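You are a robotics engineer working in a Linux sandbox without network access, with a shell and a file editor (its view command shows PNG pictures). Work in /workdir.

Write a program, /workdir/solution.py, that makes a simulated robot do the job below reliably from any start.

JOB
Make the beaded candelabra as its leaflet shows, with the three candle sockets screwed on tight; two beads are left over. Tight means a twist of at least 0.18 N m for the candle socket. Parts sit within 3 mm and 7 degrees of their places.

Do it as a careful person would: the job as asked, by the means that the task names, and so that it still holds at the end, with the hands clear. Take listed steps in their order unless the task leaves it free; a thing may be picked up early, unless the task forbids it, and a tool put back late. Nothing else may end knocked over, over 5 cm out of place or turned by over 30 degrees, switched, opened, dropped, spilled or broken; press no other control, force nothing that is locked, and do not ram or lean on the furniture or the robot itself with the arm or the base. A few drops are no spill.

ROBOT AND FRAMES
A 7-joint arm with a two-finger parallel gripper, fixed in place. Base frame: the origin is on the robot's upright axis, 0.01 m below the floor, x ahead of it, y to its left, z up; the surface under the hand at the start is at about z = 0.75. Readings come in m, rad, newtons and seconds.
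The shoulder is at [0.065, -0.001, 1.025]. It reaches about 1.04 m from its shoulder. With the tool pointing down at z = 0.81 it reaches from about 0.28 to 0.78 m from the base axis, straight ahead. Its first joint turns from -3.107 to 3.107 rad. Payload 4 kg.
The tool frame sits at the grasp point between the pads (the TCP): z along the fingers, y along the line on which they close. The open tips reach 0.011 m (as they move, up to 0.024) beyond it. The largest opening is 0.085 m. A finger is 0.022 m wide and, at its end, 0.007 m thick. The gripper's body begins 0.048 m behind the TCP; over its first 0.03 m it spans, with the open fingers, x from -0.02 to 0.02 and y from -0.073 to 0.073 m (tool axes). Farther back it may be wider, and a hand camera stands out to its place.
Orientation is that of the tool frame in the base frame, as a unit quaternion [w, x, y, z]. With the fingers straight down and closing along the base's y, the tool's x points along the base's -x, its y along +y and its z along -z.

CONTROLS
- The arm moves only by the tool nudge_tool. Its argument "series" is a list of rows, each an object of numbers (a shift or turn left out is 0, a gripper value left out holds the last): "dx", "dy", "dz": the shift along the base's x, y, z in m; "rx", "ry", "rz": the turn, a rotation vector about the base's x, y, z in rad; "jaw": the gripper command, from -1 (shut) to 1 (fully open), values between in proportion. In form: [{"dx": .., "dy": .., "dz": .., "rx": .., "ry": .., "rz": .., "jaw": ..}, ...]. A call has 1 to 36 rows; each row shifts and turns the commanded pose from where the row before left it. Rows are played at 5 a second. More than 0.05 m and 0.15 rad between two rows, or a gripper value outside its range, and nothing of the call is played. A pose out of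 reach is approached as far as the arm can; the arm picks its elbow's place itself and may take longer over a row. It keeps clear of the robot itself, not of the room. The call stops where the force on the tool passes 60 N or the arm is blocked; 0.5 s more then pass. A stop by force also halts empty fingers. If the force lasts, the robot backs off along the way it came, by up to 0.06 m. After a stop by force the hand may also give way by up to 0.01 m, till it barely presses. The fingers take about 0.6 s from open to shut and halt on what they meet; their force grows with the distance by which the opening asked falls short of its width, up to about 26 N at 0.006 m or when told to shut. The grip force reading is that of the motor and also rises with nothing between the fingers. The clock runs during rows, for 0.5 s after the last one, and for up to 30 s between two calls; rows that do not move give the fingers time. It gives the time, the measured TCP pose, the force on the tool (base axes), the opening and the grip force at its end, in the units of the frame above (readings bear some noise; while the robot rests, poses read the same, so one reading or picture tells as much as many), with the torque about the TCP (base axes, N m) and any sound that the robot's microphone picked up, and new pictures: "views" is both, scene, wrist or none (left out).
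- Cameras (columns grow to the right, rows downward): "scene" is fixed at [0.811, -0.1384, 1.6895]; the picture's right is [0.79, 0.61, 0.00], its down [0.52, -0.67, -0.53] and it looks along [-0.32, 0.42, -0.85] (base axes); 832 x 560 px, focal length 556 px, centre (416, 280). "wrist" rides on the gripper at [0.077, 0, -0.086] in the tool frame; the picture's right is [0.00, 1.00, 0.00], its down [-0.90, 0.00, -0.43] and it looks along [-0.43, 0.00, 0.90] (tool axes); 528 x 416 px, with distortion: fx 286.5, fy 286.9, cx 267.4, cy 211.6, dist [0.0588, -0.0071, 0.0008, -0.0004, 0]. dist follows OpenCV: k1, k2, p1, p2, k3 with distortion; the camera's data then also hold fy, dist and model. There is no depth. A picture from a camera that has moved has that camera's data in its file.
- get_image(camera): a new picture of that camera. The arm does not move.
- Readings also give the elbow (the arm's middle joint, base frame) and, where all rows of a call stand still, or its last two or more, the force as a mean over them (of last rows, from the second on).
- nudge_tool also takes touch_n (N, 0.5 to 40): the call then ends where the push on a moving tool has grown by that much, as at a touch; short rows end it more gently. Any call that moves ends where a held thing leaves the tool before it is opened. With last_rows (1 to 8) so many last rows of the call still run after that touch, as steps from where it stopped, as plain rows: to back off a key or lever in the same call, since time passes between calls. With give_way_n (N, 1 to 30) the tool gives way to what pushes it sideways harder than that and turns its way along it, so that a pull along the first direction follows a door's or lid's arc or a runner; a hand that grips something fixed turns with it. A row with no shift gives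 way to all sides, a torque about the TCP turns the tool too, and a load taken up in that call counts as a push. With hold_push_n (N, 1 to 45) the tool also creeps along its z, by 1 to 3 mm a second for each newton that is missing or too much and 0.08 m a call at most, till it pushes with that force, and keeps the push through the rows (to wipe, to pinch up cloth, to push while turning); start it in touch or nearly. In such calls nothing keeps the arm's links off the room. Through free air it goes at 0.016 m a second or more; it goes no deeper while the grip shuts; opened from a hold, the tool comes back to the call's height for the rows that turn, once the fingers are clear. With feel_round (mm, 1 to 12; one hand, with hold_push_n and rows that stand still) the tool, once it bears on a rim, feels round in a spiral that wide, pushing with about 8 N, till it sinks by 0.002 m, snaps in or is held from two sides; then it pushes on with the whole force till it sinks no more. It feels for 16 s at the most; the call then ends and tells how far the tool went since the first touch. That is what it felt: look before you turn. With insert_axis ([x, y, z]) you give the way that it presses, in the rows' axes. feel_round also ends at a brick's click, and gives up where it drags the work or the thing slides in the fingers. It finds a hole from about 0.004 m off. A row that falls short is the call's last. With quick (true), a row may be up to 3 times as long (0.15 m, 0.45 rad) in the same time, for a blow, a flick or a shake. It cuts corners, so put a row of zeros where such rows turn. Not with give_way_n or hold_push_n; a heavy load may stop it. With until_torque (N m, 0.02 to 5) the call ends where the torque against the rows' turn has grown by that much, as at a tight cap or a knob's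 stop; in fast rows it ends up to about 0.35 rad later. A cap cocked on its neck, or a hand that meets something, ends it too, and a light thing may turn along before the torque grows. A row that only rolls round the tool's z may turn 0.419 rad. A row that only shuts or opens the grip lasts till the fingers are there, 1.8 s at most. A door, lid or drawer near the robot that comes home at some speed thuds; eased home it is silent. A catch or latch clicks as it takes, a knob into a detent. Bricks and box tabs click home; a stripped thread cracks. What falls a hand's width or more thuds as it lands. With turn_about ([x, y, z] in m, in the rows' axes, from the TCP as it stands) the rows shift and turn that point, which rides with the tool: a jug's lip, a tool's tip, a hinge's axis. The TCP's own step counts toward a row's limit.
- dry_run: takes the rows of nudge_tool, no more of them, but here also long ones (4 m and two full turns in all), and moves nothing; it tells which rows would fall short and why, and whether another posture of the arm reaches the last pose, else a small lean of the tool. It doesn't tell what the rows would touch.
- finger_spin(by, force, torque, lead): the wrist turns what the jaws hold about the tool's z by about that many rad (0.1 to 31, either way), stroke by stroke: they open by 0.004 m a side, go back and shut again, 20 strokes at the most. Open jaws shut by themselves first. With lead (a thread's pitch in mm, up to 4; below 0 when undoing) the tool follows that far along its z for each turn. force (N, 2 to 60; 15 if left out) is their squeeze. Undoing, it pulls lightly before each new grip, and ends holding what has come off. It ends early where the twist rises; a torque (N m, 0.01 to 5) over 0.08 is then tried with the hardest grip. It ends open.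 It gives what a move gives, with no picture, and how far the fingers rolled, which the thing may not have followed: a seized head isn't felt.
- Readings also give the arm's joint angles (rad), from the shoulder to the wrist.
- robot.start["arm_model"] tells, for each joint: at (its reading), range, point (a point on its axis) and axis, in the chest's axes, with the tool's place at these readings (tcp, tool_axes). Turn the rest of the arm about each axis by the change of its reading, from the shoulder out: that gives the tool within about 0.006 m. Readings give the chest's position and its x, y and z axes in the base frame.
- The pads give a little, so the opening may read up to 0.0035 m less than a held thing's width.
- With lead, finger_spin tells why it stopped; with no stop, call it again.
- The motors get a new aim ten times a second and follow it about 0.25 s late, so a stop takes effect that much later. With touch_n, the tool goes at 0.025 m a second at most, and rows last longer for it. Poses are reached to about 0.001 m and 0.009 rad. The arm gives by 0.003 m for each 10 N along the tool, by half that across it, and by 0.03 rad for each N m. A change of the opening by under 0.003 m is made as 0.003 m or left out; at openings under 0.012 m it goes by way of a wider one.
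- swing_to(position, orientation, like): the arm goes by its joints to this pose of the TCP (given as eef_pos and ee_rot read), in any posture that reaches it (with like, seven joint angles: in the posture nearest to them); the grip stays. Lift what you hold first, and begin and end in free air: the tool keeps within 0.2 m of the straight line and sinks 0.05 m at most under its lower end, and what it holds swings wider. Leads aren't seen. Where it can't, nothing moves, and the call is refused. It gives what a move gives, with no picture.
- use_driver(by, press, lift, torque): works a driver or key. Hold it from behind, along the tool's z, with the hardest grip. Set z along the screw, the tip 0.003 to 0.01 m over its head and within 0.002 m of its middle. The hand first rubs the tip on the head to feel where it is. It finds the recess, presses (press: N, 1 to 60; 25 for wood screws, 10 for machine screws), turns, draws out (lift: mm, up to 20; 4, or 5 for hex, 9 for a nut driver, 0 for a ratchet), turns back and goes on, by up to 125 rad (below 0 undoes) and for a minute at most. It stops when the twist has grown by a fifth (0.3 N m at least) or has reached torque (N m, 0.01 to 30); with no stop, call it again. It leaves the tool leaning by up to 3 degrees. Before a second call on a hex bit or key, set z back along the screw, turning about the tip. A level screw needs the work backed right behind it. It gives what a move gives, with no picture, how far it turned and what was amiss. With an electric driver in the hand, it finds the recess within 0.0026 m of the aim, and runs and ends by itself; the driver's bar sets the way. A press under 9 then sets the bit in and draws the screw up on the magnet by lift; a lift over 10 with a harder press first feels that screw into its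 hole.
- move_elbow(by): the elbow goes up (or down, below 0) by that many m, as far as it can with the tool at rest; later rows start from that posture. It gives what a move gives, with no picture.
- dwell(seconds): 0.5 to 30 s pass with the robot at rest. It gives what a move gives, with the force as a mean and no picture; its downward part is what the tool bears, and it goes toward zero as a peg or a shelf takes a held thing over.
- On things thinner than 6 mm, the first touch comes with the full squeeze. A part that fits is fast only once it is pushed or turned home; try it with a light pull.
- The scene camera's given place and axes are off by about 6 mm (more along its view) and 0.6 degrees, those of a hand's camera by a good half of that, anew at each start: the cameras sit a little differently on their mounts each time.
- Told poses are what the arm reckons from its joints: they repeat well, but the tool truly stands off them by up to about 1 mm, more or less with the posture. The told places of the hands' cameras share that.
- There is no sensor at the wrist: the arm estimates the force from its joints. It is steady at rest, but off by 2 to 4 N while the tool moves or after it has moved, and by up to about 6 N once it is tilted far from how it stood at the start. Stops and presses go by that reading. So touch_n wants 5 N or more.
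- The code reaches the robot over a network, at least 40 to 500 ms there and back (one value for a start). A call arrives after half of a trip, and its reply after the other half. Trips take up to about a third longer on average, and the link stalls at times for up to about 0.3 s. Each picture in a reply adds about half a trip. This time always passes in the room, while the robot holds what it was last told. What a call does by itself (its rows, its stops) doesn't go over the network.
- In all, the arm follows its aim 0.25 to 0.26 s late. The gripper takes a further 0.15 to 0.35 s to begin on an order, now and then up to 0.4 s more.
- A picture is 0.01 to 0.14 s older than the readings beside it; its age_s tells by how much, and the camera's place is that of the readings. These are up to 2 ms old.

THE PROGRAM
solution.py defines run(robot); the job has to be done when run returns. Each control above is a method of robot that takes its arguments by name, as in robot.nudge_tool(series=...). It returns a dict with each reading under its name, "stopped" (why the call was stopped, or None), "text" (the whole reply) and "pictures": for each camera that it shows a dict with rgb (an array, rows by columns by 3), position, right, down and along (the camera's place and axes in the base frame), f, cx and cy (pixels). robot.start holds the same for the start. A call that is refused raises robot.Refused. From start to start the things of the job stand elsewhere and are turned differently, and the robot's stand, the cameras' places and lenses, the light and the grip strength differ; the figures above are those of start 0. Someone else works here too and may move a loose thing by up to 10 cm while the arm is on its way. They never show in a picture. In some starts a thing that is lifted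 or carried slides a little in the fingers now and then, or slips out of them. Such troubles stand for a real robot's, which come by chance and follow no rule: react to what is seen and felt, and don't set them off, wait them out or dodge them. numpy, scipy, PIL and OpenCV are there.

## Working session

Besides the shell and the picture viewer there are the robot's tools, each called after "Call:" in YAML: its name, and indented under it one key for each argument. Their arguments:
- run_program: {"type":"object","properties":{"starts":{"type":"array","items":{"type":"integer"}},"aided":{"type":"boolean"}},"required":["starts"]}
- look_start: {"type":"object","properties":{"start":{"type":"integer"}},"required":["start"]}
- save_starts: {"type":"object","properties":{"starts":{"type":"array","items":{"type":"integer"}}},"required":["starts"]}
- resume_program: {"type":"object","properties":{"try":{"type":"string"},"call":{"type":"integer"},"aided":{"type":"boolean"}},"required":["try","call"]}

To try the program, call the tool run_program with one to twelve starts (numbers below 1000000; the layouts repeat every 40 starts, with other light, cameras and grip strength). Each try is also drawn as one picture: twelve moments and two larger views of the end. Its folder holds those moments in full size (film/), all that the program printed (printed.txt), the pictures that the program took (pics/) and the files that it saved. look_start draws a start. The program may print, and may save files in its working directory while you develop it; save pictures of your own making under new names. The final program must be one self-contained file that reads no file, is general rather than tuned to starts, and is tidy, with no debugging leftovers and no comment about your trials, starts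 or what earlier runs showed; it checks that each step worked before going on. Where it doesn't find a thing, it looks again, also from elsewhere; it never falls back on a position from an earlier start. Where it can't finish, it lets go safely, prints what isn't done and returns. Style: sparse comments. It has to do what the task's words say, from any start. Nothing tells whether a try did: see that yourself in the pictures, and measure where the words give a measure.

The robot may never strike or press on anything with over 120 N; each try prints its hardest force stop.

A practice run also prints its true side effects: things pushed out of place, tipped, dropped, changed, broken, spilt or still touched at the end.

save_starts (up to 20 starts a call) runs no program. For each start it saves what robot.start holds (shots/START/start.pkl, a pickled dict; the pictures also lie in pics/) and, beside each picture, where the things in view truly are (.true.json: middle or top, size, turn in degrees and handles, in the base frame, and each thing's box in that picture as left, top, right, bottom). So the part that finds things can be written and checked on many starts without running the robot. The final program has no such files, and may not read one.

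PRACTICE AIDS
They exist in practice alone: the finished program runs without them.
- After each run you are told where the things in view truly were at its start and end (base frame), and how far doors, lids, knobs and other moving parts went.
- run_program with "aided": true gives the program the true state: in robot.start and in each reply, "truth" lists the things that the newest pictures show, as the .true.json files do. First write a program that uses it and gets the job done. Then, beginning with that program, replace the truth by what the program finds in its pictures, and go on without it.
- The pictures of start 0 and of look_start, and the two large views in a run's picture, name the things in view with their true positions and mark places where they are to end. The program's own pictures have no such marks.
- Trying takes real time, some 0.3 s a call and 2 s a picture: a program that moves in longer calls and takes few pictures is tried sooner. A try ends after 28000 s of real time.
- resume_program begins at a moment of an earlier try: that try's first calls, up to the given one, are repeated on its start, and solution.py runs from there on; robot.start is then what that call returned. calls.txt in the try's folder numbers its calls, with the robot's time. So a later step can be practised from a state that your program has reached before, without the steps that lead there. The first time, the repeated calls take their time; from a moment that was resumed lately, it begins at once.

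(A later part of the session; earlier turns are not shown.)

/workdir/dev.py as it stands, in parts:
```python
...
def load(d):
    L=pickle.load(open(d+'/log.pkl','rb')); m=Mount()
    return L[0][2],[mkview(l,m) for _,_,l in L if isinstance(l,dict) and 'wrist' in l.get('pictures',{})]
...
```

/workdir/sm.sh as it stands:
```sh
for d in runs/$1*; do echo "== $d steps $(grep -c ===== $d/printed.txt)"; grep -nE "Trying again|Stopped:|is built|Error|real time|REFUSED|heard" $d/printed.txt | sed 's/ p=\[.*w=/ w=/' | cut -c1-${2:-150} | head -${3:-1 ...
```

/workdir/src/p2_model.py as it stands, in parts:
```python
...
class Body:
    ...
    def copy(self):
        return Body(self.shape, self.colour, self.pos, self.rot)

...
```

Call:
run_program:
  starts: [0,1,5,14,31,34,26,30,9,10]
  aided: true

```text
start 0: the program ran to its end; ended at 1764 s after 636 calls; force stops 0; side effects: none; picture: runs/014_start0/film.png
truly, at the start (base frame, m): teal saucer bead middle [0.297, 0.577, 0.768], turned -40.0 degrees; pink ball bead middle [0.464, 0.54, 0.776], turned -40.0 degrees; cream barrel bead middle [0.185, 0.452, 0.779], turned 152.0 degrees; drip pan middle [0.664, 0.398, 0.766], turned -11.0 degrees; purple barrel bead middle [0.236, 0.49, 0.779], turned 157.0 degrees; cream saucer bead middle [0.255, 0.409, 0.768], turned -40.0 degrees; teal ball bead middle [0.406, 0.586, 0.776], turned -40.0 degrees; pink saucer bead middle [0.356, 0.53, 0.768], turned -40.0 degrees; cream ball bead middle [0.414, 0.507, 0.776], turned -128.0 degrees; drip pan middle [0.7, 0.041, 0.766], turned -97.0 degrees; teal saucer bead middle [0.306, 0.467, 0.768], turned -40.0 degrees; pink ball bead middle [0.343, 0.613, 0.776], turned 176.0 degrees;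 cream barrel bead middle [0.315, 0.363, 0.779], turned -40.0 degrees; drip pan middle [0.637, 0.133, 0.766], turned -132.0 degrees; candle socket middle [0.849, 0.257, 0.774], turned -139.0 degrees; candle socket middle [0.531, 0.21, 0.774], turned 40.0 degrees
truly, at the end (base frame, m): teal saucer bead middle [0.624, 0.314, 0.79], turned -49.0 degrees; pink ball bead middle [0.624, 0.313, 0.815], turned -36.0 degrees; cream barrel bead middle [0.623, 0.313, 0.85], turned 149.0 degrees; drip pan middle [0.558, 0.367, 0.924], turned -48.0 degrees; purple barrel bead middle [0.558, 0.367, 0.801], turned 163.0 degrees; cream saucer bead middle [0.558, 0.367, 0.828], turned -32.0 degrees; teal ball bead middle [0.558, 0.368, 0.853], turned -141.0 degrees; pink saucer bead middle [0.558, 0.368, 0.877], turned -147.0 degrees; cream ball bead middle [0.558, 0.367, 0.902], turned 126.0 degrees; drip pan middle [0.624, 0.313, 0.875], turned -153.0 degrees; teal saucer bead middle [0.493, 0.421, 0.79], turned -146.0 degrees; pink ball bead middle [0.492, 0.422, 0.815], turned 57.0 degrees; cream barrel bead middle [0.492, 0.422, 0.85], turned -30.0 degrees; drip pan middle [0.493, 0.421, 0.875], turned 165.0 degrees; candle socket middle [0.558, 0.367, 0.941], turned -150.0 degrees; candle socket middle [0.493, 0.422, 0.892], turned -133.0 degrees

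start 1: the program ran to its end; ended at 2063 s after 781 calls; force stops 0; side effects: none; picture: runs/014_start1/film.png
truly, at the start (base frame, m): teal saucer bead middle [0.173, 0.601, 0.765], turned -43.0 degrees; pink ball bead middle [0.338, 0.554, 0.773], turned -43.0 degrees; cream barrel bead middle [0.067, 0.498, 0.776], turned -92.0 degrees; drip pan middle [0.564, 0.267, 0.763], turned 162.0 degrees; purple barrel bead middle [0.138, 0.517, 0.776], turned -95.0 degrees; cream saucer bead middle [0.122, 0.435, 0.765], turned -43.0 degrees; teal ball bead middle [0.282, 0.604, 0.773], turned -43.0 degrees; pink saucer bead middle [0.222, 0.533, 0.765], turned -159.0 degrees; cream ball bead middle [0.271, 0.487, 0.773], turned 157.0 degrees; drip pan middle [0.581, 0.06, 0.763], turned 89.0 degrees; teal saucer bead middle [0.186, 0.477, 0.765], turned 140.0 degrees; pink ball bead middle [0.226, 0.656, 0.773], turned -43.0 degrees; cream barrel bead middle [0.179, 0.386, 0.776], turned -43.0 degrees; drip pan middle [0.444, 0.147, 0.763], turned 59.0 degrees; candle socket middle [0.448, 0.243, 0.77], turned -59.0 degrees; candle socket middle [0.382, 0.235, 0.77], turned 85.0 degrees
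truly, at the end (base frame, m): teal saucer bead middle [0.361, 0.435, 0.787], turned 25.0 degrees; pink ball bead middle [0.361, 0.435, 0.812], turned 51.0 degrees; cream barrel bead middle [0.485, 0.32, 0.846], turned 126.0 degrees; drip pan middle [0.423, 0.377, 0.92], turned 154.0 degrees; purple barrel bead middle [0.423, 0.378, 0.798], turned 99.0 degrees; cream saucer bead middle [0.423, 0.378, 0.825], turned -175.0 degrees; teal ball bead middle [0.422, 0.378, 0.849], turned -55.0 degrees; pink saucer bead middle [0.423, 0.377, 0.874], turned 75.0 degrees; cream ball bead middle [0.423, 0.377, 0.898], turned 147.0 degrees; drip pan middle [0.486, 0.32, 0.871], turned 21.0 degrees; teal saucer bead middle [0.486, 0.32, 0.787], turned -4.0 degrees; pink ball bead middle [0.486, 0.32, 0.812], turned 175.0 degrees; cream barrel bead middle [0.36, 0.435, 0.846], turned -90.0 degrees; drip pan middle [0.36, 0.436, 0.871], turned -174.0 degrees; candle socket middle [0.485, 0.32, 0.889], turned -22.0 degrees; candle socket middle [0.361, 0.435, 0.889], turned -72.0 degrees

start 5: the program ran to its end; ended at 1688 s after 533 calls; force stops 0; side effects: none; picture: runs/014_start5/film.png
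truly, at the start (base frame, m): teal saucer bead middle [0.406, 0.55, 0.762], turned -49.0 degrees; pink ball bead middle [0.565, 0.485, 0.769], turned -49.0 degrees; cream barrel bead middle [0.29, 0.448, 0.772], turned -49.0 degrees; drip pan middle [0.779, 0.275, 0.759], turned -147.0 degrees; purple barrel bead middle [0.349, 0.5, 0.772], turned -49.0 degrees; cream saucer bead middle [0.324, 0.399, 0.762], turned -18.0 degrees; teal ball bead middle [0.515, 0.541, 0.769], turned -49.0 degrees; pink saucer bead middle [0.457, 0.494, 0.762], turned -49.0 degrees; cream ball bead middle [0.506, 0.434, 0.769], turned -49.0 degrees; drip pan middle [0.863, -0.001, 0.755], turned 45.0 degrees; teal saucer bead middle [0.397, 0.44, 0.762], turned -49.0 degrees; pink ball bead middle [0.465, 0.599, 0.769], turned -49.0 degrees; cream barrel bead middle [0.388, 0.336, 0.772], turned -49.0 degrees; drip pan middle [0.744, 0.138, 0.759], turned 12.0 degrees; candle socket middle [0.619, 0.2, 0.767], turned 140.0 degrees; candle socket middle [0.579, 0.116, 0.767], turned -124.0 degrees
truly, at the end (base frame, m): teal saucer bead middle [0.684, 0.236, 0.784], turned -53.0 degrees; pink ball bead middle [0.574, 0.365, 0.808], turned -30.0 degrees; cream barrel bead middle [0.685, 0.236, 0.843], turned -171.0 degrees; drip pan middle [0.685, 0.236, 0.868], turned -77.0 degrees; purple barrel bead middle [0.63, 0.3, 0.794], turned -50.0 degrees; cream saucer bead middle [0.63, 0.3, 0.822], turned -128.0 degrees; teal ball bead middle [0.629, 0.3, 0.846], turned -39.0 degrees; pink saucer bead middle [0.629, 0.301, 0.871], turned -158.0 degrees; cream ball bead middle [0.629, 0.301, 0.895], turned -151.0 degrees; drip pan middle [0.629, 0.301, 0.917], turned 171.0 degrees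; teal saucer bead middle [0.574, 0.365, 0.784], turned -40.0 degrees; pink ball bead middle [0.685, 0.236, 0.808], turned -111.0 degrees; cream barrel bead middle [0.574, 0.365, 0.843], turned -156.0 degrees; drip pan middle [0.574, 0.365, 0.868], turned -61.0 degrees; candle socket middle [0.685, 0.236, 0.886], turned -94.0 degrees; candle socket middle [0.574, 0.365, 0.886], turned -17.0 degrees

start 14: the program ran to its end; ended at 2200 s after 773 calls; force stops 0; side effects: none; picture: runs/014_start14/film.png
truly, at the start (base frame, m): teal saucer bead middle [0.311, 0.605, 0.761], turned -58.0 degrees; pink ball bead middle [0.468, 0.525, 0.769], turned -48.0 degrees; cream barrel bead middle [0.194, 0.483, 0.772], turned -48.0 degrees; drip pan middle [0.795, 0.176, 0.759], turned 44.0 degrees; purple barrel bead middle [0.275, 0.534, 0.772], turned -140.0 degrees; cream saucer bead middle [0.242, 0.427, 0.761], turned -48.0 degrees; teal ball bead middle [0.418, 0.579, 0.769], turned -48.0 degrees; pink saucer bead middle [0.349, 0.518, 0.761], turned 51.0 degrees; cream ball bead middle [0.407, 0.485, 0.769], turned 152.0 degrees; drip pan middle [0.693, -0.027, 0.755], turned -127.0 degrees; teal saucer bead middle [0.301, 0.477, 0.761], turned -48.0 degrees; pink ball bead middle [0.367, 0.637, 0.769], turned -48.0 degrees; cream barrel bead middle [0.323, 0.36, 0.772], turned -11.0 degrees; drip pan middle [0.482, 0.182, 0.759], turned -159.0 degrees; candle socket middle [0.525, 0.231, 0.766], turned -49.0 degrees; candle socket middle [0.427, 0.227, 0.766], turned 167.0 degrees
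truly, at the end (base frame, m): teal saucer bead middle [0.591, 0.277, 0.783], turned 171.0 degrees; pink ball bead middle [0.479, 0.404, 0.808], turned -68.0 degrees; cream barrel bead middle [0.591, 0.277, 0.843], turned -70.0 degrees; drip pan middle [0.535, 0.341, 0.916], turned 62.0 degrees; purple barrel bead middle [0.535, 0.34, 0.794], turned 100.0 degrees; cream saucer bead middle [0.536, 0.34, 0.821], turned 179.0 degrees; teal ball bead middle [0.535, 0.341, 0.846], turned -167.0 degrees; pink saucer bead middle [0.535, 0.34, 0.87], turned -74.0 degrees; cream ball bead middle [0.535, 0.341, 0.894], turned 155.0 degrees; drip pan middle [0.592, 0.276, 0.868], turned -25.0 degrees; teal saucer bead middle [0.479, 0.404, 0.783], turned 40.0 degrees; pink ball bead middle [0.591, 0.277, 0.808], turned 176.0 degrees; cream barrel bead middle [0.478, 0.404, 0.843], turned -38.0 degrees; drip pan middle [0.478, 0.404, 0.868], turned -53.0 degrees; candle socket middle [0.592, 0.277, 0.885], turned -1.0 degrees; candle socket middle [0.479, 0.404, 0.885], turned -41.0 degrees

start 31: the program ran to its end; ended at 2206 s after 717 calls; force stops 0; side effects: none; picture: runs/014_start31/film.png
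truly, at the start (base frame, m): teal saucer bead middle [0.304, 0.477, 0.758], turned -49.0 degrees; pink ball bead middle [0.446, 0.372, 0.765], turned 45.0 degrees; cream barrel bead middle [0.178, 0.393, 0.768], turned 60.0 degrees; drip pan middle [0.806, 0.104, 0.752], turned -94.0 degrees; purple barrel bead middle [0.229, 0.441, 0.768], turned -82.0 degrees; cream saucer bead middle [0.229, 0.301, 0.758], turned 122.0 degrees; teal ball bead middle [0.413, 0.468, 0.765], turned -49.0 degrees; pink saucer bead middle [0.354, 0.421, 0.758], turned -49.0 degrees; cream ball bead middle [0.384, 0.357, 0.765], turned 177.0 degrees; drip pan middle [0.683, -0.045, 0.755], turned 43.0 degrees; teal saucer bead middle [0.295, 0.368, 0.758], turned -49.0 degrees; pink ball bead middle [0.343, 0.549, 0.765], turned -116.0 degrees; cream barrel bead middle [0.299, 0.26, 0.768], turned -165.0 degrees; drip pan middle [0.411, 0.123, 0.755], turned 46.0 degrees; candle socket middle [0.628, 0.01, 0.763], turned 45.0 degrees; candle socket middle [0.554, -0.026, 0.768], turned 131.0 degrees
truly, at the end (base frame, m): teal saucer bead middle [0.583, 0.163, 0.78], turned -174.0 degrees; pink ball bead middle [0.472, 0.291, 0.804], turned -78.0 degrees; cream barrel bead middle [0.583, 0.162, 0.839], turned -76.0 degrees; drip pan middle [0.526, 0.227, 0.913], turned -15.0 degrees; purple barrel bead middle [0.527, 0.227, 0.79], turned -109.0 degrees; cream saucer bead middle [0.527, 0.227, 0.818], turned 110.0 degrees; teal ball bead middle [0.528, 0.227, 0.842], turned -44.0 degrees; pink saucer bead middle [0.528, 0.227, 0.867], turned -171.0 degrees; cream ball bead middle [0.527, 0.228, 0.891], turned 165.0 degrees; drip pan middle [0.582, 0.163, 0.864], turned 99.0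 degrees; teal saucer bead middle [0.471, 0.292, 0.78], turned -58.0 degrees; pink ball bead middle [0.582, 0.163, 0.804], turned 141.0 degrees; cream barrel bead middle [0.471, 0.291, 0.839], turned 86.0 degrees; drip pan middle [0.472, 0.291, 0.864], turned -33.0 degrees; candle socket middle [0.527, 0.227, 0.931], turned -145.0 degrees; candle socket middle [0.471, 0.292, 0.882], turned 178.0 degrees

start 34: the program ran to its end; ended at 1383 s after 512 calls; force stops 0; side effects: none; picture: runs/014_start34/film.png
truly, at the start (base frame, m): teal saucer bead middle [0.498, 0.19, 0.754], turned 94.0 degrees; pink ball bead middle [0.549, 0.053, 0.762], turned 85.0 degrees; cream barrel bead middle [0.335, 0.224, 0.765], turned -122.0 degrees; drip pan middle [0.604, -0.334, 0.752], turned 168.0 degrees; purple barrel bead middle [0.412, 0.198, 0.765], turned -151.0 degrees; cream saucer bead middle [0.361, 0.123, 0.754], turned -92.0 degrees; teal ball bead middle [0.593, 0.114, 0.762], turned -92.0 degrees; pink saucer bead middle [0.518, 0.119, 0.754], turned -92.0 degrees; cream ball bead middle [0.492, 0.027, 0.762], turned -120.0 degrees; drip pan middle [0.441, -0.468, 0.752], turned -156.0 degrees; teal saucer bead middle [0.429, 0.134, 0.754], turned 165.0 degrees; pink ball bead middle [0.578, 0.224, 0.762], turned 61.0 degrees; cream barrel bead middle [0.37, 0.018, 0.765], turned 109.0 degrees; drip pan middle [0.496, -0.322, 0.752], turned -8.0 degrees; candle socket middle [0.339, -0.342, 0.759], turned 103.0 degrees; candle socket middle [0.409, -0.265, 0.759], turned 90.0 degrees
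truly, at the end (base frame, m): teal saucer bead middle [0.513, -0.225, 0.776], turned -35.0 degrees; pink ball bead middle [0.518, -0.056, 0.801], turned -32.0 degrees; cream barrel bead middle [0.512, -0.225, 0.835], turned 96.0 degrees; drip pan middle [0.516, -0.14, 0.909], turned -148.0 degrees; purple barrel bead middle [0.516, -0.14, 0.787], turned -161.0 degrees; cream saucer bead middle [0.516, -0.14, 0.814], turned 129.0 degrees; teal ball bead middle [0.515, -0.141, 0.838], turned -86.0 degrees; pink saucer bead middle [0.515, -0.14, 0.863], turned 147.0 degrees; cream ball bead middle [0.515, -0.14, 0.887], turned -140.0 degrees; drip pan middle [0.513, -0.226, 0.86], turned 152.0 degrees; teal saucer bead middle [0.518, -0.055, 0.776], turned 168.0 degrees; pink ball bead middle [0.512, -0.226, 0.801], turned -62.0 degrees; cream barrel bead middle [0.518, -0.055, 0.835], turned 114.0 degrees; drip pan middle [0.517, -0.055, 0.86], turned -74.0 degrees; candle socket middle [0.518, -0.056, 0.878], turned 140.0 degrees; candle socket middle [0.513, -0.226, 0.878], turned 155.0 degrees

start 26: the program ran to its end; ended at 1310 s after 466 calls; force stops 0; side effects: none; picture: runs/014_start26/film.png
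truly, at the start (base frame, m): teal saucer bead middle [0.532, 0.26, 0.768], turned -94.0 degrees; pink ball bead middle [0.602, 0.113, 0.775], turned 20.0 degrees; cream barrel bead middle [0.378, 0.268, 0.778], turned -94.0 degrees; drip pan middle [0.543, -0.266, 0.765], turned 18.0 degrees; purple barrel bead middle [0.43, 0.245, 0.778], turned -12.0 degrees; cream saucer bead middle [0.345, 0.185, 0.768], turned -175.0 degrees; teal ball bead middle [0.598, 0.197, 0.775], turned -38.0 degrees; pink saucer bead middle [0.529, 0.185, 0.768], turned -94.0 degrees; cream ball bead middle [0.522, 0.108, 0.775], turned -94.0 degrees; drip pan middle [0.421, -0.346, 0.765], turned 89.0 degrees; teal saucer bead middle [0.449, 0.188, 0.768], turned -94.0 degrees; pink ball bead middle [0.609, 0.254, 0.775], turned -94.0 degrees; cream barrel bead middle [0.37, 0.12, 0.778], turned -94.0 degrees; drip pan middle [0.628, -0.383, 0.761], turned 141.0 degrees; candle socket middle [0.42, -0.227, 0.773], turned 34.0 degrees; candle socket middle [0.605, -0.164, 0.773], turned -96.0 degrees
truly, at the end (base frame, m): teal saucer bead middle [0.511, -0.16, 0.79], turned 131.0 degrees; pink ball bead middle [0.522, 0.01, 0.814], turned 2.0 degrees; cream barrel bead middle [0.511, -0.159, 0.849], turned -122.0 degrees; drip pan middle [0.511, -0.16, 0.874], turned 55.0 degrees; purple barrel bead middle [0.516, -0.075, 0.8], turned -24.0 degrees; cream saucer bead middle [0.517, -0.075, 0.828], turned 171.0 degrees; teal ball bead middle [0.516, -0.075, 0.852], turned -51.0 degrees; pink saucer bead middle [0.517, -0.074, 0.876], turned 141.0 degrees; cream ball bead middle [0.516, -0.074, 0.901], turned -99.0 degrees; drip pan middle [0.522, 0.01, 0.874], turned -128.0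 degrees; teal saucer bead middle [0.522, 0.01, 0.79], turned -147.0 degrees; pink ball bead middle [0.511, -0.16, 0.814], turned 131.0 degrees; cream barrel bead middle [0.522, 0.01, 0.849], turned -22.0 degrees; drip pan middle [0.517, -0.075, 0.923], turned 85.0 degrees; candle socket middle [0.511, -0.16, 0.891], turned -96.0 degrees; candle socket middle [0.516, -0.075, 0.94], turned -80.0 degrees

start 30: the program ran to its end; ended at 1476 s after 539 calls; force stops 0; side effects: none; picture: runs/014_start30/film.png
truly, at the start (base frame, m): teal saucer bead middle [0.33, 0.552, 0.765], turned -45.0 degrees; pink ball bead middle [0.486, 0.476, 0.772], turned -40.0 degrees; cream barrel bead middle [0.222, 0.441, 0.775], turned -45.0 degrees; drip pan middle [0.843, 0.226, 0.761], turned 148.0 degrees; purple barrel bead middle [0.273, 0.538, 0.775], turned -132.0 degrees; cream saucer bead middle [0.273, 0.388, 0.765], turned -45.0 degrees; teal ball bead middle [0.439, 0.551, 0.772], turned -45.0 degrees; pink saucer bead middle [0.384, 0.5, 0.765], turned -45.0 degrees; cream ball bead middle [0.438, 0.444, 0.772], turned -45.0 degrees; drip pan middle [0.704, -0.018, 0.762], turned -127.0 degrees; teal saucer bead middle [0.329, 0.442, 0.765], turned -45.0 degrees; pink ball bead middle [0.346, 0.613, 0.772], turned 142.0 degrees; cream barrel bead middle [0.327, 0.326, 0.775], turned 83.0 degrees; drip pan middle [0.499, 0.124, 0.762], turned 81.0 degrees; candle socket middle [0.726, 0.293, 0.77], turned -98.0 degrees; candle socket middle [0.719, 0.154, 0.77], turned -22.0 degrees
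truly, at the end (base frame, m): teal saucer bead middle [0.631, 0.259, 0.787], turned -171.0 degrees; pink ball bead middle [0.631, 0.259, 0.811], turned -147.0 degrees; cream barrel bead middle [0.631, 0.26, 0.846], turned -63.0 degrees; drip pan middle [0.572, 0.319, 0.92], turned -135.0 degrees; purple barrel bead middle [0.572, 0.319, 0.797], turned -148.0 degrees; cream saucer bead middle [0.572, 0.32, 0.825], turned -47.0 degrees; teal ball bead middle [0.572, 0.32, 0.849], turned -37.0 degrees; pink saucer bead middle [0.572, 0.32, 0.874], turned -36.0 degrees; cream ball bead middle [0.572, 0.32, 0.898], turned -150.0 degrees; drip pan middle [0.632, 0.259, 0.871], turned 179.0 degrees; teal saucer bead middle [0.511, 0.38, 0.787], turned -43.0 degrees; pink ball bead middle [0.512, 0.38, 0.811], turned 133.0 degrees; cream barrel bead middle [0.512, 0.38, 0.846], turned -29.0 degrees; drip pan middle [0.512, 0.381, 0.871], turned 123.0 degrees; candle socket middle [0.572, 0.32, 0.938], turned -10.0 degrees; candle socket middle [0.512, 0.38, 0.889], turned -33.0 degrees

start 9: the program ran to its end; ended at 1816 s after 684 calls; force stops 0; side effects: none; picture: runs/014_start9/film.png
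truly, at the start (base frame, m): teal saucer bead middle [0.357, 0.476, 0.761], turned -51.0 degrees; pink ball bead middle [0.514, 0.407, 0.768], turned -51.0 degrees; cream barrel bead middle [0.261, 0.407, 0.771], turned -149.0 degrees; drip pan middle [0.861, 0.039, 0.758], turned 64.0 degrees; purple barrel bead middle [0.299, 0.428, 0.771], turned -51.0 degrees; cream saucer bead middle [0.28, 0.282, 0.761], turned 25.0 degrees; teal ball bead middle [0.466, 0.464, 0.768], turned -51.0 degrees; pink saucer bead middle [0.401, 0.427, 0.761], turned 21.0 degrees; cream ball bead middle [0.453, 0.358, 0.768], turned -51.0 degrees; drip pan middle [0.711, -0.039, 0.758], turned -27.0 degrees; teal saucer bead middle [0.345, 0.366, 0.761], turned -51.0 degrees; pink ball bead middle [0.417, 0.524, 0.768], turned -51.0 degrees; cream barrel bead middle [0.357, 0.249, 0.771], turned 33.0 degrees; drip pan middle [0.674, 0.061, 0.758], turned 6.0 degrees; candle socket middle [0.506, 0.031, 0.766], turned -88.0 degrees; candle socket middle [0.741, 0.088, 0.766], turned 150.0 degrees
truly, at the end (base frame, m): teal saucer bead middle [0.626, 0.153, 0.783], turned -44.0 degrees; pink ball bead middle [0.52, 0.285, 0.807], turned -39.0 degrees; cream barrel bead middle [0.627, 0.153, 0.842], turned -159.0 degrees; drip pan middle [0.574, 0.219, 0.916], turned 27.0 degrees; purple barrel bead middle [0.574, 0.22, 0.793], turned -85.0 degrees; cream saucer bead middle [0.574, 0.219, 0.821], turned -38.0 degrees; teal ball bead middle [0.573, 0.22, 0.845], turned -43.0 degrees; pink saucer bead middle [0.573, 0.22, 0.869], turned 20.0 degrees; cream ball bead middle [0.573, 0.22, 0.894], turned -42.0 degrees; drip pan middle [0.627, 0.153, 0.867], turned -83.0 degrees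; teal saucer bead middle [0.52, 0.286, 0.783], turned -158.0 degrees; pink ball bead middle [0.627, 0.153, 0.807], turned -56.0 degrees; cream barrel bead middle [0.52, 0.286, 0.842], turned 35.0 degrees; drip pan middle [0.52, 0.286, 0.867], turned -136.0 degrees; candle socket middle [0.52, 0.286, 0.884], turned -133.0 degrees; candle socket middle [0.574, 0.22, 0.933], turned 172.0 degrees

start 10: the program ran to its end; ended at 2600 s after 1148 calls; force stops 0; side effects: none; picture: runs/014_start10/film.png
truly, at the start (base frame, m): teal saucer bead middle [0.375, 0.522, 0.752], turned -149.0 degrees; pink ball bead middle [0.544, 0.461, 0.759], turned -50.0 degrees; cream barrel bead middle [0.291, 0.451, 0.762], turned 149.0 degrees; drip pan middle [0.827, 0.154, 0.749], turned 139.0 degrees; purple barrel bead middle [0.328, 0.478, 0.762], turned -50.0 degrees; cream saucer bead middle [0.256, 0.395, 0.752], turned 25.0 degrees; teal ball bead middle [0.509, 0.507, 0.759], turned 148.0 degrees; pink saucer bead middle [0.436, 0.471, 0.752], turned -50.0 degrees; cream ball bead middle [0.493, 0.439, 0.759], turned 50.0 degrees; drip pan middle [0.872, 0.02, 0.749], turned 106.0 degrees; teal saucer bead middle [0.375, 0.418, 0.752], turned -50.0 degrees; pink ball bead middle [0.445, 0.576, 0.759], turned -50.0 degrees; cream barrel bead middle [0.384, 0.312, 0.762], turned -145.0 degrees; drip pan middle [0.695, 0.072, 0.749], turned -139.0 degrees; candle socket middle [0.572, 0.033, 0.757], turned -21.0 degrees; candle socket middle [0.631, 0.05, 0.757], turned -9.0 degrees
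truly, at the end (base frame, m): teal saucer bead middle [0.601, 0.205, 0.774], turned 89.0 degrees; pink ball bead middle [0.523, 0.356, 0.798], turned -60.0 degrees; cream barrel bead middle [0.601, 0.204, 0.833], turned 13.0 degrees; drip pan middle [0.601, 0.204, 0.858], turned 165.0 degrees; purple barrel bead middle [0.563, 0.28, 0.784], turned -87.0 degrees; cream saucer bead middle [0.562, 0.281, 0.812], turned -20.0 degrees; teal ball bead middle [0.562, 0.28, 0.836], turned 9.0 degrees; pink saucer bead middle [0.562, 0.28, 0.861], turned -174.0 degrees; cream ball bead middle [0.562, 0.28, 0.885], turned 61.0 degrees; drip pan middle [0.562, 0.28, 0.907], turned -106.0 degrees; teal saucer bead middle [0.523, 0.356, 0.774], turned -55.0 degrees; pink ball bead middle [0.601, 0.205, 0.798], turned -122.0 degrees; cream barrel bead middle [0.523, 0.356, 0.833], turned -154.0 degrees; drip pan middle [0.523, 0.356, 0.858], turned 143.0 degrees; candle socket middle [0.524, 0.356, 0.876], turned -47.0 degrees; candle socket middle [0.601, 0.205, 0.876], turned -155.0 degrees
```

```bash
cd /workdir; sh sm.sh 014 170 16; grep PROBE runs/014_start0/printed.txt
```

```text
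== runs/014_start0 steps 17
539:Trying again: the gold drip pan cannot be reached
701:The candelabra is built and its three sockets are tight.
832:real time 3427
== runs/014_start1 steps 17
83:  #65 nudge 1  t=134.2 w=0.0389  {'heard': 'thud'} real=2.7
107:Trying again: stopped in row 6: the held thing left the tool; the commanded pose is now the measured one
192:Trying again: the gold drip pan is no longer where it was
284:Trying again: the gold drip pan is no longer where it was
867:The candelabra is built and its three sockets are tight.
1022:real time 3913
== runs/014_start10 steps 17
210:Trying again: stopped in row 28: the held thing left the tool; the commanded pose is now the measured one
409:Trying again: stopped in row 13: the held thing left the tool; the commanded pose is now the measured one
663:Trying again: stopped in row 9: the held thing left the tool; the commanded pose is now the measured one
772:Trying again: the gold socket is not in its place
932:Trying again: the gold socket has slid in the fingers
1074:Trying again: the base is no longer where it was
1217:Trying again: the base is no longer where it was
1390:The candelabra is built and its three sockets are tight.
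1392:real time 3560
== runs/014_start14 steps 17
122:Trying again: the fingers met something on the way to the teal saucer
357:Trying again: the cream barrel has slid in the fingers
639:Trying again: stopped in row 12: the held thing left the tool; the commanded pose is now the measured one
869:The candelabra is built and its three sockets are tight.
996:real time 3833
== runs/014_start26 steps 17
627:The candelabra is built and its three sockets are tight.
630:real time 2153
== runs/014_start30 steps 17
182:Trying again: the pink ball is no longer where it was
714:The candelabra is built and its three sockets are tight.
716:real time 2339
== runs/014_start31 steps 17
185:Trying again: the fingers did not close on the pink ball
367:Trying again: the cream barrel has slid in the fingers
774:The candelabra is built and its three sockets are tight.
935:real time 4073
== runs/014_start34 steps 17
100:Trying again: the teal saucer is no longer where it was
678:The candelabra is built and its three sockets are tight.
681:real time 2372
== runs/014_start5 steps 17
705:The candelabra is built and its three sockets are tight.
707:real time 2642
== runs/014_start9 steps 17
165:Trying again: stopped in row 5: the held thing left the tool; the commanded pose is now the measured one
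503:Trying again: the gold socket has slid in the fingers
791:Trying again: the gold socket has slid in the fingers
883:The candelabra is built and its three sockets are tight.
885:real time 2749
PROBE gripped 0.096 -0.2 [(-150.0, 0.941)]
PROBE -1 0.092 -0.06 [(-150.0, 0.941)]
PROBE -1 0.082 0.06 [(-150.0, 0.941)]
PROBE open 0.074 -0.24 [(-150.0, 0.941)]
PROBE gripped 0.074 -0.16 [(-150.0, 0.941)]
PROBE 1 0.078 -0.35 [(-150.0, 0.941)]
PROBE 1 0.09 -0.4 [(-150.0, 0.941)]
PROBE 1 0.102 -0.35 [(-149.0, 0.941)]
PROBE 1 0.1141 -0.36 [(-149.0, 0.941)]
PROBE 1 0.1261 -0.41 [(-149.0, 0.941)]
PROBE 1 0.1301 -0.45 [(-149.0, 0.941)]
PROBE 1 0.1442 -0.26 [(-149.0, 0.941)]
PROBE 1 0.1581 -0.27 [(-148.0, 0.941)]
PROBE 1 0.1703 -0.34 [(-148.0, 0.941)]
PROBE 1 0.1762 -0.32 [(-148.0, 0.941)]
PROBE 1 0.1904 -0.3 [(-148.0, 0.941)]
PROBE 1 0.2043 -0.34 [(-148.0, 0.941)]
PROBE open 0.2043 -0.14 [(-148.0, 0.941)]
PROBE loose -2.7307 -0.21 [(-137.0, 0.945)]
PROBE redone
```

```bash
cd /workdir && for s in 1 14 31; do echo "-- $s"; grep PROBE runs/014_start$s/printed.txt | sed 's/PROBE //' | tr '\n' ';' ; echo; done; grep -n "finge" runs/014_start0/printed.txt | cut -c1-220
```

```text
-- 1
gripped 0.038 0.25 [];-1 0.032 0.24 [];-1 0.022 0.35 [];-1 0.012 0.27 [];-1 0.004 0.35 [];-1 -0.01 0.37 [];-1 -0.02 0.46 [];-1 -0.034 0.39 [];-1 -0.04 0.37 [];-1 -0.054 0.38 [];-1 -0.06 0.45 [];-1 -0.072 0.53 [];open -0.08 0.27 [];gripped -0.08 0.27 [];1 -0.078 0.17 [];1 -0.068 -0.03 [];1 -0.058 -0.07 [];1 -0.046 -0.01 [];1 -0.036 -0.01 [];1 -0.022 0.04 [];1 -0.012 0.03 [];1 -0.002 -0.01 [];1 0.008 -0.09 [];1 0.02 0.05 [];1 0.032 0.03 [];1 0.042 -0.07 [];open 0.052 0.18 [];loose -2.1723 0.23 [];redone;
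-- 14
gripped -0.054 -0.15 [];-1 -0.06 0.14 [];open -0.07 -0.12 [];gripped -0.07 -0.17 [];1 -0.068 -0.25 [];1 -0.056 -0.34 [];1 -0.046 -0.36 [];1 -0.034 -0.35 [];1 -0.022 -0.33 [];1 -0.012 -0.44 [];1 -0.002 -0.47 [];1 0.008 -0.47 [];1 0.022 -0.45 [];1 0.034 -0.32 [];1 0.046 -0.37 [];1 0.058 -0.43 [];open 0.06 -0.14 [];loose -2.6856 -0.23 [];redone;
-- 31
gripped -0.076 0.13 [(-145.0, 0.931)];-1 -0.08 0.16 [(-145.0, 0.931)];-1 -0.092 0.33 [(-145.0, 0.931)];-1 -0.106 0.36 [(-146.0, 0.931)];-1 -0.1121 0.29 [(-146.0, 0.931)];-1 -0.1261 0.31 [(-146.0, 0.931)];-1 -0.1381 0.35 [(-146.0, 0.931)];-1 -0.1442 0.27 [(-146.0, 0.931)];-1 -0.1561 0.28 [(-146.0, 0.931)];-1 -0.1703 0.31 [(-146.0, 0.931)];-1 -0.1822 0.22 [(-147.0, 0.931)];-1 -0.1904 0.29 [(-147.0, 0.931)];-1 -0.2063 0.28 [(-147.0, 0.931)];open -0.2063 0.1 [(-147.0, 0.931)];gripped -0.2063 0.14 [(-147.0, 0.931)];1 -0.2003 -0.05 [(-147.0, 0.931)];1 -0.1944 -0.1 [(-146.0, 0.931)];1 -0.1802 -0.07 [(-146.0, 0.931)];1 -0.1723 -0.05 [(-146.0, 0.931)];1 -0.1561 -0.15 [(-146.0, 0.931)];1 -0.1482 -0.1 [(-146.0, 0.931)];1 -0.1401 -0.06 [(-146.0, 0.931)];1 -0.1241 -0.01 [(-146.0, 0.931)];1 -0.1181 -0.13 [(-145.0, 0.931)];1 -0.102 -0.02 [(-145.0, 0.931)];1 -0.096 -0.01 [(-145.0, 0.931)];1 -0.08 0.0 [(-145.0, 0.931)];open -0.078 0.06 [(-145.0, 0.931)];loose -2.5007 0.05 [(-130.0, 0.934)];redone;
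452:  #331 finge 0 {'by': 20, 'lead': 1.25, 'torque': 0.35} t=731.4 p=[0.4921, 0.4214, 0.909] F=[0.4, 1.5, -1.5] w=0.0413  {'fingers rolled': 15.01, 'strokes': 6} real=221.5
453:  #332 finge 0 {'by': 20, 'lead': 1.25, 'torque': 0.35} t=797.4 p=[0.4923, 0.4218, 0.9075] F=[-1.1, 0.8, -2.2] w=0.0415 the twist at the wrist rose to the torque asked for {'fingers rolled': 10.734, 'strokes': 6} rea
531:  #391 finge 0 {'by': 20, 'lead': 1.25, 'torque': 0.35} t=972.2 p=[0.6234, 0.3134, 0.9113] F=[0.3, 1.1, -1.4] w=0.0413  {'fingers rolled': 15.184, 'strokes': 6} real=219.5
532:  #392 finge 0 {'by': 20, 'lead': 1.25, 'torque': 0.35} t=1037.2 p=[0.6231, 0.3134, 0.909] F=[0.4, 0.7, -1.2] w=0.0408 the twist at the wrist rose to the torque asked for {'fingers rolled': 10.28, 'strokes': 6} real=
694:  #525 finge 0 {'by': 20, 'lead': 1.25, 'torque': 0.35} t=1349.1 p=[0.5586, 0.3683, 0.9599] F=[0.1, 1.2, -2.1] w=0.0415  {'fingers rolled': 15.01, 'strokes': 6} real=239.3
695:  #526 finge 0 {'by': 20, 'lead': 1.25, 'torque': 0.35} t=1414.9 p=[0.5584, 0.3676, 0.958] F=[-0.1, 0.2, -1.6] w=0.0415 the twist at the wrist rose to the torque asked for {'fingers rolled': 10.734, 'strokes': 6} rea
762:  #573 finge 0 {'by': -17, 'lead': -1.25, 'torque': 0.7} t=1536.8 p=[0.5577, 0.3676, 0.959] F=[0.0, 1.1, -1.6] w=0.0404  {'fingers rolled': -16.057, 'strokes': 6} real=271.2
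763:  #574 finge 0 {'by': -3, 'lead': -1.25, 'torque': 0.7} t=1566.5 p=[0.5575, 0.3673, 0.9594] F=[0.2, -0.1, -1.9] w=0.0404  {'fingers rolled': -3.002, 'strokes': 3} real=127.0
824:  #631 finge 0 {'by': 20, 'lead': 1.25, 'torque': 0.35} t=1719.7 p=[0.5584, 0.3677, 0.9525] F=[0.5, -0.4, -0.7] w=0.0413  {'fingers rolled': 15.01, 'strokes': 6} real=240.9
825:  #632 finge 0 {'by': 20, 'lead': 1.25, 'torque': 0.35} t=1758.1 p=[0.5589, 0.3678, 0.9537] F=[1.4, 0.6, -0.8] w=0.0408 the twist at the wrist rose to the torque asked for {'fingers rolled': 3.56, 'strokes': 4} real=
```

```bash
cd /workdir && sed -n '735,775p' runs/014_start10/printed.txt | cut -c1-200
```

```text
  #569 move_ 0 {'by': 0.2} t=1241.7 p=[0.6421, 0.0559, 0.7942] F=[-2.5, -0.1, -1.5] w=0.0267  {'out of reach, approached as far as the arm can': 'row 1'} real=2.3
  #570 nudge 8 {'touch_n': 6} t=1243.9 p=[0.6431, 0.0559, 0.7803] F=[-3.7, -1.1, 0.5] w=0.0267   real=4.1
  #571 nudge 1  t=1245.1 p=[0.643, 0.0559, 0.7786] F=[-1.0, -0.2, -0.5] w=0.0448   real=3.9
  #572 nudge 4  t=1246.5 p=[0.6521, 0.0156, 0.8233] F=[-0.6, -1.3, -1.6] w=0.0448   real=0.8
plan gold socket [ 0.18  -0.06   0.018] [ 0.  0. -1.] 0.045 None
  #573 nudge 30  t=1253.3 p=[0.6391, 0.0683, 0.8368] F=[-1.5, -1.1, 1.5] w=0.0448   real=3.7
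  #574 move_ 0 {'by': 0.2} t=1255.4 p=[0.6394, 0.0684, 0.8369] F=[-1.9, -1.9, 1.3] w=0.0448  {'out of reach, approached as far as the arm can': 'row 1'} real=1.0
  #575 nudge 1 {'views': 'wrist'} t=1256.2 p=[0.6392, 0.0684, 0.8368] F=[-2.0, -2.0, 1.3] w=0.0448   real=0.8
  #576 nudge 23  t=1261.5 p=[0.6388, 0.069, 0.8362] F=[-0.1, -1.5, 0.5] w=0.0448   real=2.9
  #577 move_ 0 {'by': 0.2} t=1262.6 p=[0.6393, 0.0687, 0.8371] F=[-0.6, -1.1, -1.2] w=0.0448  {'out of reach, approached as far as the arm can': 'row 1'} real=0.6
  #578 nudge 1 {'views': 'wrist'} t=1263.3 p=[0.6392, 0.0687, 0.8368] F=[-0.6, -1.1, -1.2] w=0.0448   real=0.8
confirm gold socket [-0.727 -0.127 -0.081] [-0.  0.  1.] [0.92, 0.91]
  #579 nudge 2  t=1264.5 p=[0.6381, 0.0683, 0.8162] F=[-1.0, -1.2, -1.3] w=0.0448   real=0.6
  #580 nudge 8 {'touch_n': 8} t=1266.6 p=[0.6397, 0.069, 0.7779] F=[-1.9, -0.9, 0.4] w=0.0448   real=1.2
  #581 nudge 1  t=1268.3 p=[0.6395, 0.0681, 0.7774] F=[-1.9, -0.7, 2.1] w=0.0267   real=6.3
  #582 nudge 1 {'views': 'wrist'} t=1269.1 p=[0.6395, 0.0681, 0.7774] F=[-2.0, -0.8, 2.0] w=0.0267   real=4.3
closed [ 0.002  0.18  15.152] [ 0.625 -0.055 15.151]
  #583 nudge 19  t=1274.0 p=[0.6581, 0.208, 0.9172] F=[-1.3, -2.0, -1.8] w=0.0267   real=8.3
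  #584 nudge 1 {'views': 'wrist'} t=1274.7 p=[0.6583, 0.2082, 0.9165] F=[-0.8, -2.3, -1.3] w=0.0267   real=1.2
in hand [0.163 0.016 0.116] 0.038 0.639
rod [-0.17   0.089  0.   ] 0.749
  #585 nudge 2  t=1275.8 p=[0.6599, 0.2092, 0.9054] F=[-2.6, -0.8, -1.1] w=0.0267   real=1.1
  #586 nudge 8 {'touch_n': 6} t=1278.4 p=[0.6597, 0.2096, 0.8964] F=[-2.0, 0.6, 0.7] w=0.0265 stopped in row 8: the force on the tool changed by as much as was aske  real=9.8
enter (0, 0) True [ 0.132 -0.146 -3.173] 5.827
  #587 finge 0 {'by': 20, 'lead': 1.25, 'torque': 0.35} t=1340.5 p=[0.6592, 0.2089, 0.8935] F=[0.2, -2.4, 0.0] w=0.0407  {'fingers rolled': 15.184, 'strokes': 6} real=225.1
  #588 finge 0 {'by': 20, 'lead': 1.25, 'torque': 0.35} t=1441.2 p=[0.6565, 0.2099, 0.9] F=[-1.9, -0.5, -0.4] w=0.0612 the twist at the wrist rose to the torque asked for {'fingers rolled': 13.003, 's
  #589 nudge 3  t=1442.4 p=[0.6567, 0.2091, 0.9486] F=[1.1, 0.6, -0.1] w=0.0612   real=0.9
  #590 nudge 1  t=1443.5 p=[0.6567, 0.2092, 0.9485] F=[1.0, 0.3, 0.1] w=0.0853   real=0.7
  #591 nudge 15  t=1447.3 p=[0.6903, 0.2341, 0.9503] F=[-0.6, 0.3, 0.5] w=0.0853   real=1.9
  #592 nudge 1 {'views': 'wrist'} t=1448.1 p=[0.6903, 0.2343, 0.9501] F=[-0.5, 0.4, 0.5] w=0.0853   real=0.8
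gap gold socket 0.122 [0.    0.    9.688]
  #593 nudge 7  t=1450.3 p=[0.6573, 0.2888, 0.9507] F=[0.5, -1.5, -0.2] w=0.0853   real=1.2
  #594 nudge 1 {'views': 'wrist'} t=1451.0 p=[0.6573, 0.2886, 0.9503] F=[0.7, -1.6, -0.2] w=0.0853   real=0.8
gap gold socket 0.556 [-0.01   0.001  9.501]
  #595 nudge 13  t=1454.5 p=[0.6993, 0.2004, 0.9508] F=[-1.2, -1.1, 0.1] w=0.0853   real=1.8
  #596 nudge 1 {'views': 'wrist'} t=1455.5 p=[0.6993, 0.2007, 0.951] F=[-1.3, -1.0, 0.1] w=0.0853   real=0.8
gap gold socket 0.075 [-0.    -0.     0.385]
Trying again: the gold socket is not in its place
  #597 nudge 3  t=1456.8 p=[0.6991, 0.2001, 0.9941] F=[1.0, -1.1, 0.5] w=0.0853   real=0.7
  #598 nudge 4  t=1458.5 p=[0.5986, 0.3256, 1.0264] F=[0.8, -0.1, -0.1] w=0.0853   real=0.8
  #599 nudge 5  t=1460.1 p=[0.4161, 0.4288, 1.0433] F=[-0.9, -0.4, -2.4] w=0.0853   real=0.8
```

```bash
cd /workdir && cat mont.py; cat > pic.py <<'E'
import sys,pickle,cv2,numpy as np
L=pickle.load(open(sys.argv[1]+'/log.pkl','rb')); ims=[]
for n in eval(sys.argv[2]):
    l=L[n][2]
    if isinstance(l,dict) and 'wrist' in l.get('pictures',{}):
        im=l['pictures']['wrist']['rgb'][...,::-1].copy(); cv2.putText(im,str(n),(4,20),0,.7,(0,255,255),2); ims.append(im)
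c=min(3,len(ims)); ims+=[ims[0]*0]*(-len(ims)%c)
cv2.imwrite('v/a.png',np.vstack([np.hstack(ims[i:i+c]) for i in range(0,len(ims),c)]))
E
python pic.py runs/014_start10 '[578,582,584,592,594,596]'; python - <<'E'
import pickle
L=pickle.load(open('/workdir/runs/014_start10/log.pkl','rb'))
for n in (587,588): print(L[n][2]['text'][:900]); print()
for n in (584,592,594,596):
    print(n,[(t['name'],t['centre'],t.get('tilt')) for t in L[n][2]['truth'] if 'socket' in t['name'] or 'pan' in t['name']])
E
```

```text
import cv2,sys,numpy as np
def mont(ims,cols,out,sc=1):
    ims=[cv2.resize(i,None,fx=sc,fy=sc,interpolation=cv2.INTER_CUBIC if sc>1 else cv2.INTER_AREA) for i in ims]
    h=max(i.shape[0] for i in ims);w=max(i.shape[1] for i in ims)
    rows=(len(ims)+cols-1)//cols
    M=np.zeros((rows*h,cols*w,3),np.uint8)
    for k,i in enumerate(ims): M[k//cols*h:k//cols*h+i.shape[0],k%cols*w:k%cols*w+i.shape[1]]=i
    cv2.imwrite(out,M,[1,93] if out.endswith('jpg') else [])
if __name__=='__main__':
    mont([cv2.imread(f) for f in sys.argv[3:]],int(sys.argv[1]),'v/a.jpg',float(sys.argv[2]))
t: 1340.5
eef_pos: [0.6592, 0.2089, 0.8935]
ee_rot: [0.005, -0.214, 0.977, 0.005]
force: [0.2, -2.4, 0.0]
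mean force: [0.12, -2.35, 0.04]
ft_torque: [0.51, 0.01, -0.08]
grip_width: 0.0407
gripper_force: 0.0
joint angles: [0.543, 0.927, 0.538, 0.962, -0.445, 1.34, -2.805]
elbow: [0.353, 0.1689, 1.275]
chest position: [0.0, -0.0, 1.0249]
chest axes: [[1.0, 0.0, 0.0], [0.0, 1.0, 0.0], [0.0, 0.0, 1.0]]
fingers rolled: 15.184
strokes: 6

t: 1441.2
eef_pos: [0.6565, 0.2099, 0.9]
ee_rot: [-0.002, 0.765, -0.644, -0.011]
force: [-1.9, -0.5, -0.4]
mean force: [-2.13, -0.61, -0.55]
ft_torque: [0.09, -0.25, -0.18]
grip_width: 0.0612
gripper_force: 0.0
joint angles: [0.438, 0.904, 0.284, 0.927, -0.25, 1.347, -1.599]
elbow: [0.363, 0.136, 1.2839]
chest position: [0.0, -0.0, 1.0249]
chest axes: [[1.0, 0.0, 0.0], [0.0, 1.0, 0.0], [0.0, 0.0, 1.0]]
fingers rolled: 13.003
strokes: 8
stopped: the twist at the wrist rose to the torque asked for

584 [('drip pan', [0.661, 0.209, 0.858], 0), ('drip pan', [0.872, 0.019, 0.749], 0), ('drip pan', [0.551, 0.339, 0.858], 0), ('candle socket', [0.551, 0.34, 0.876], 0), ('candle socket', [0.659, 0.208, 0.901], 0)]
592 [('drip pan', [0.659, 0.198, 0.858], 0), ('drip pan', [0.873, 0.018, 0.749], 0), ('drip pan', [0.55, 0.329, 0.858], 0), ('candle socket', [0.55, 0.329, 0.876], 0), ('candle socket', [0.659, 0.198, 0.876], 0)]
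594 [('drip pan', [0.659, 0.198, 0.858], 0), ('drip pan', [0.873, 0.018, 0.749], 0), ('drip pan', [0.55, 0.329, 0.858], 0), ('candle socket', [0.55, 0.329, 0.876], 0), ('candle socket', [0.659, 0.198, 0.876], 0)]
596 [('drip pan', [0.659, 0.198, 0.858], 0), ('drip pan', [0.873, 0.018, 0.749], 0), ('drip pan', [0.55, 0.329, 0.858], 0), ('candle socket', [0.55, 0.329, 0.876], 0), ('candle socket', [0.659, 0.198, 0.876], 0)]
```

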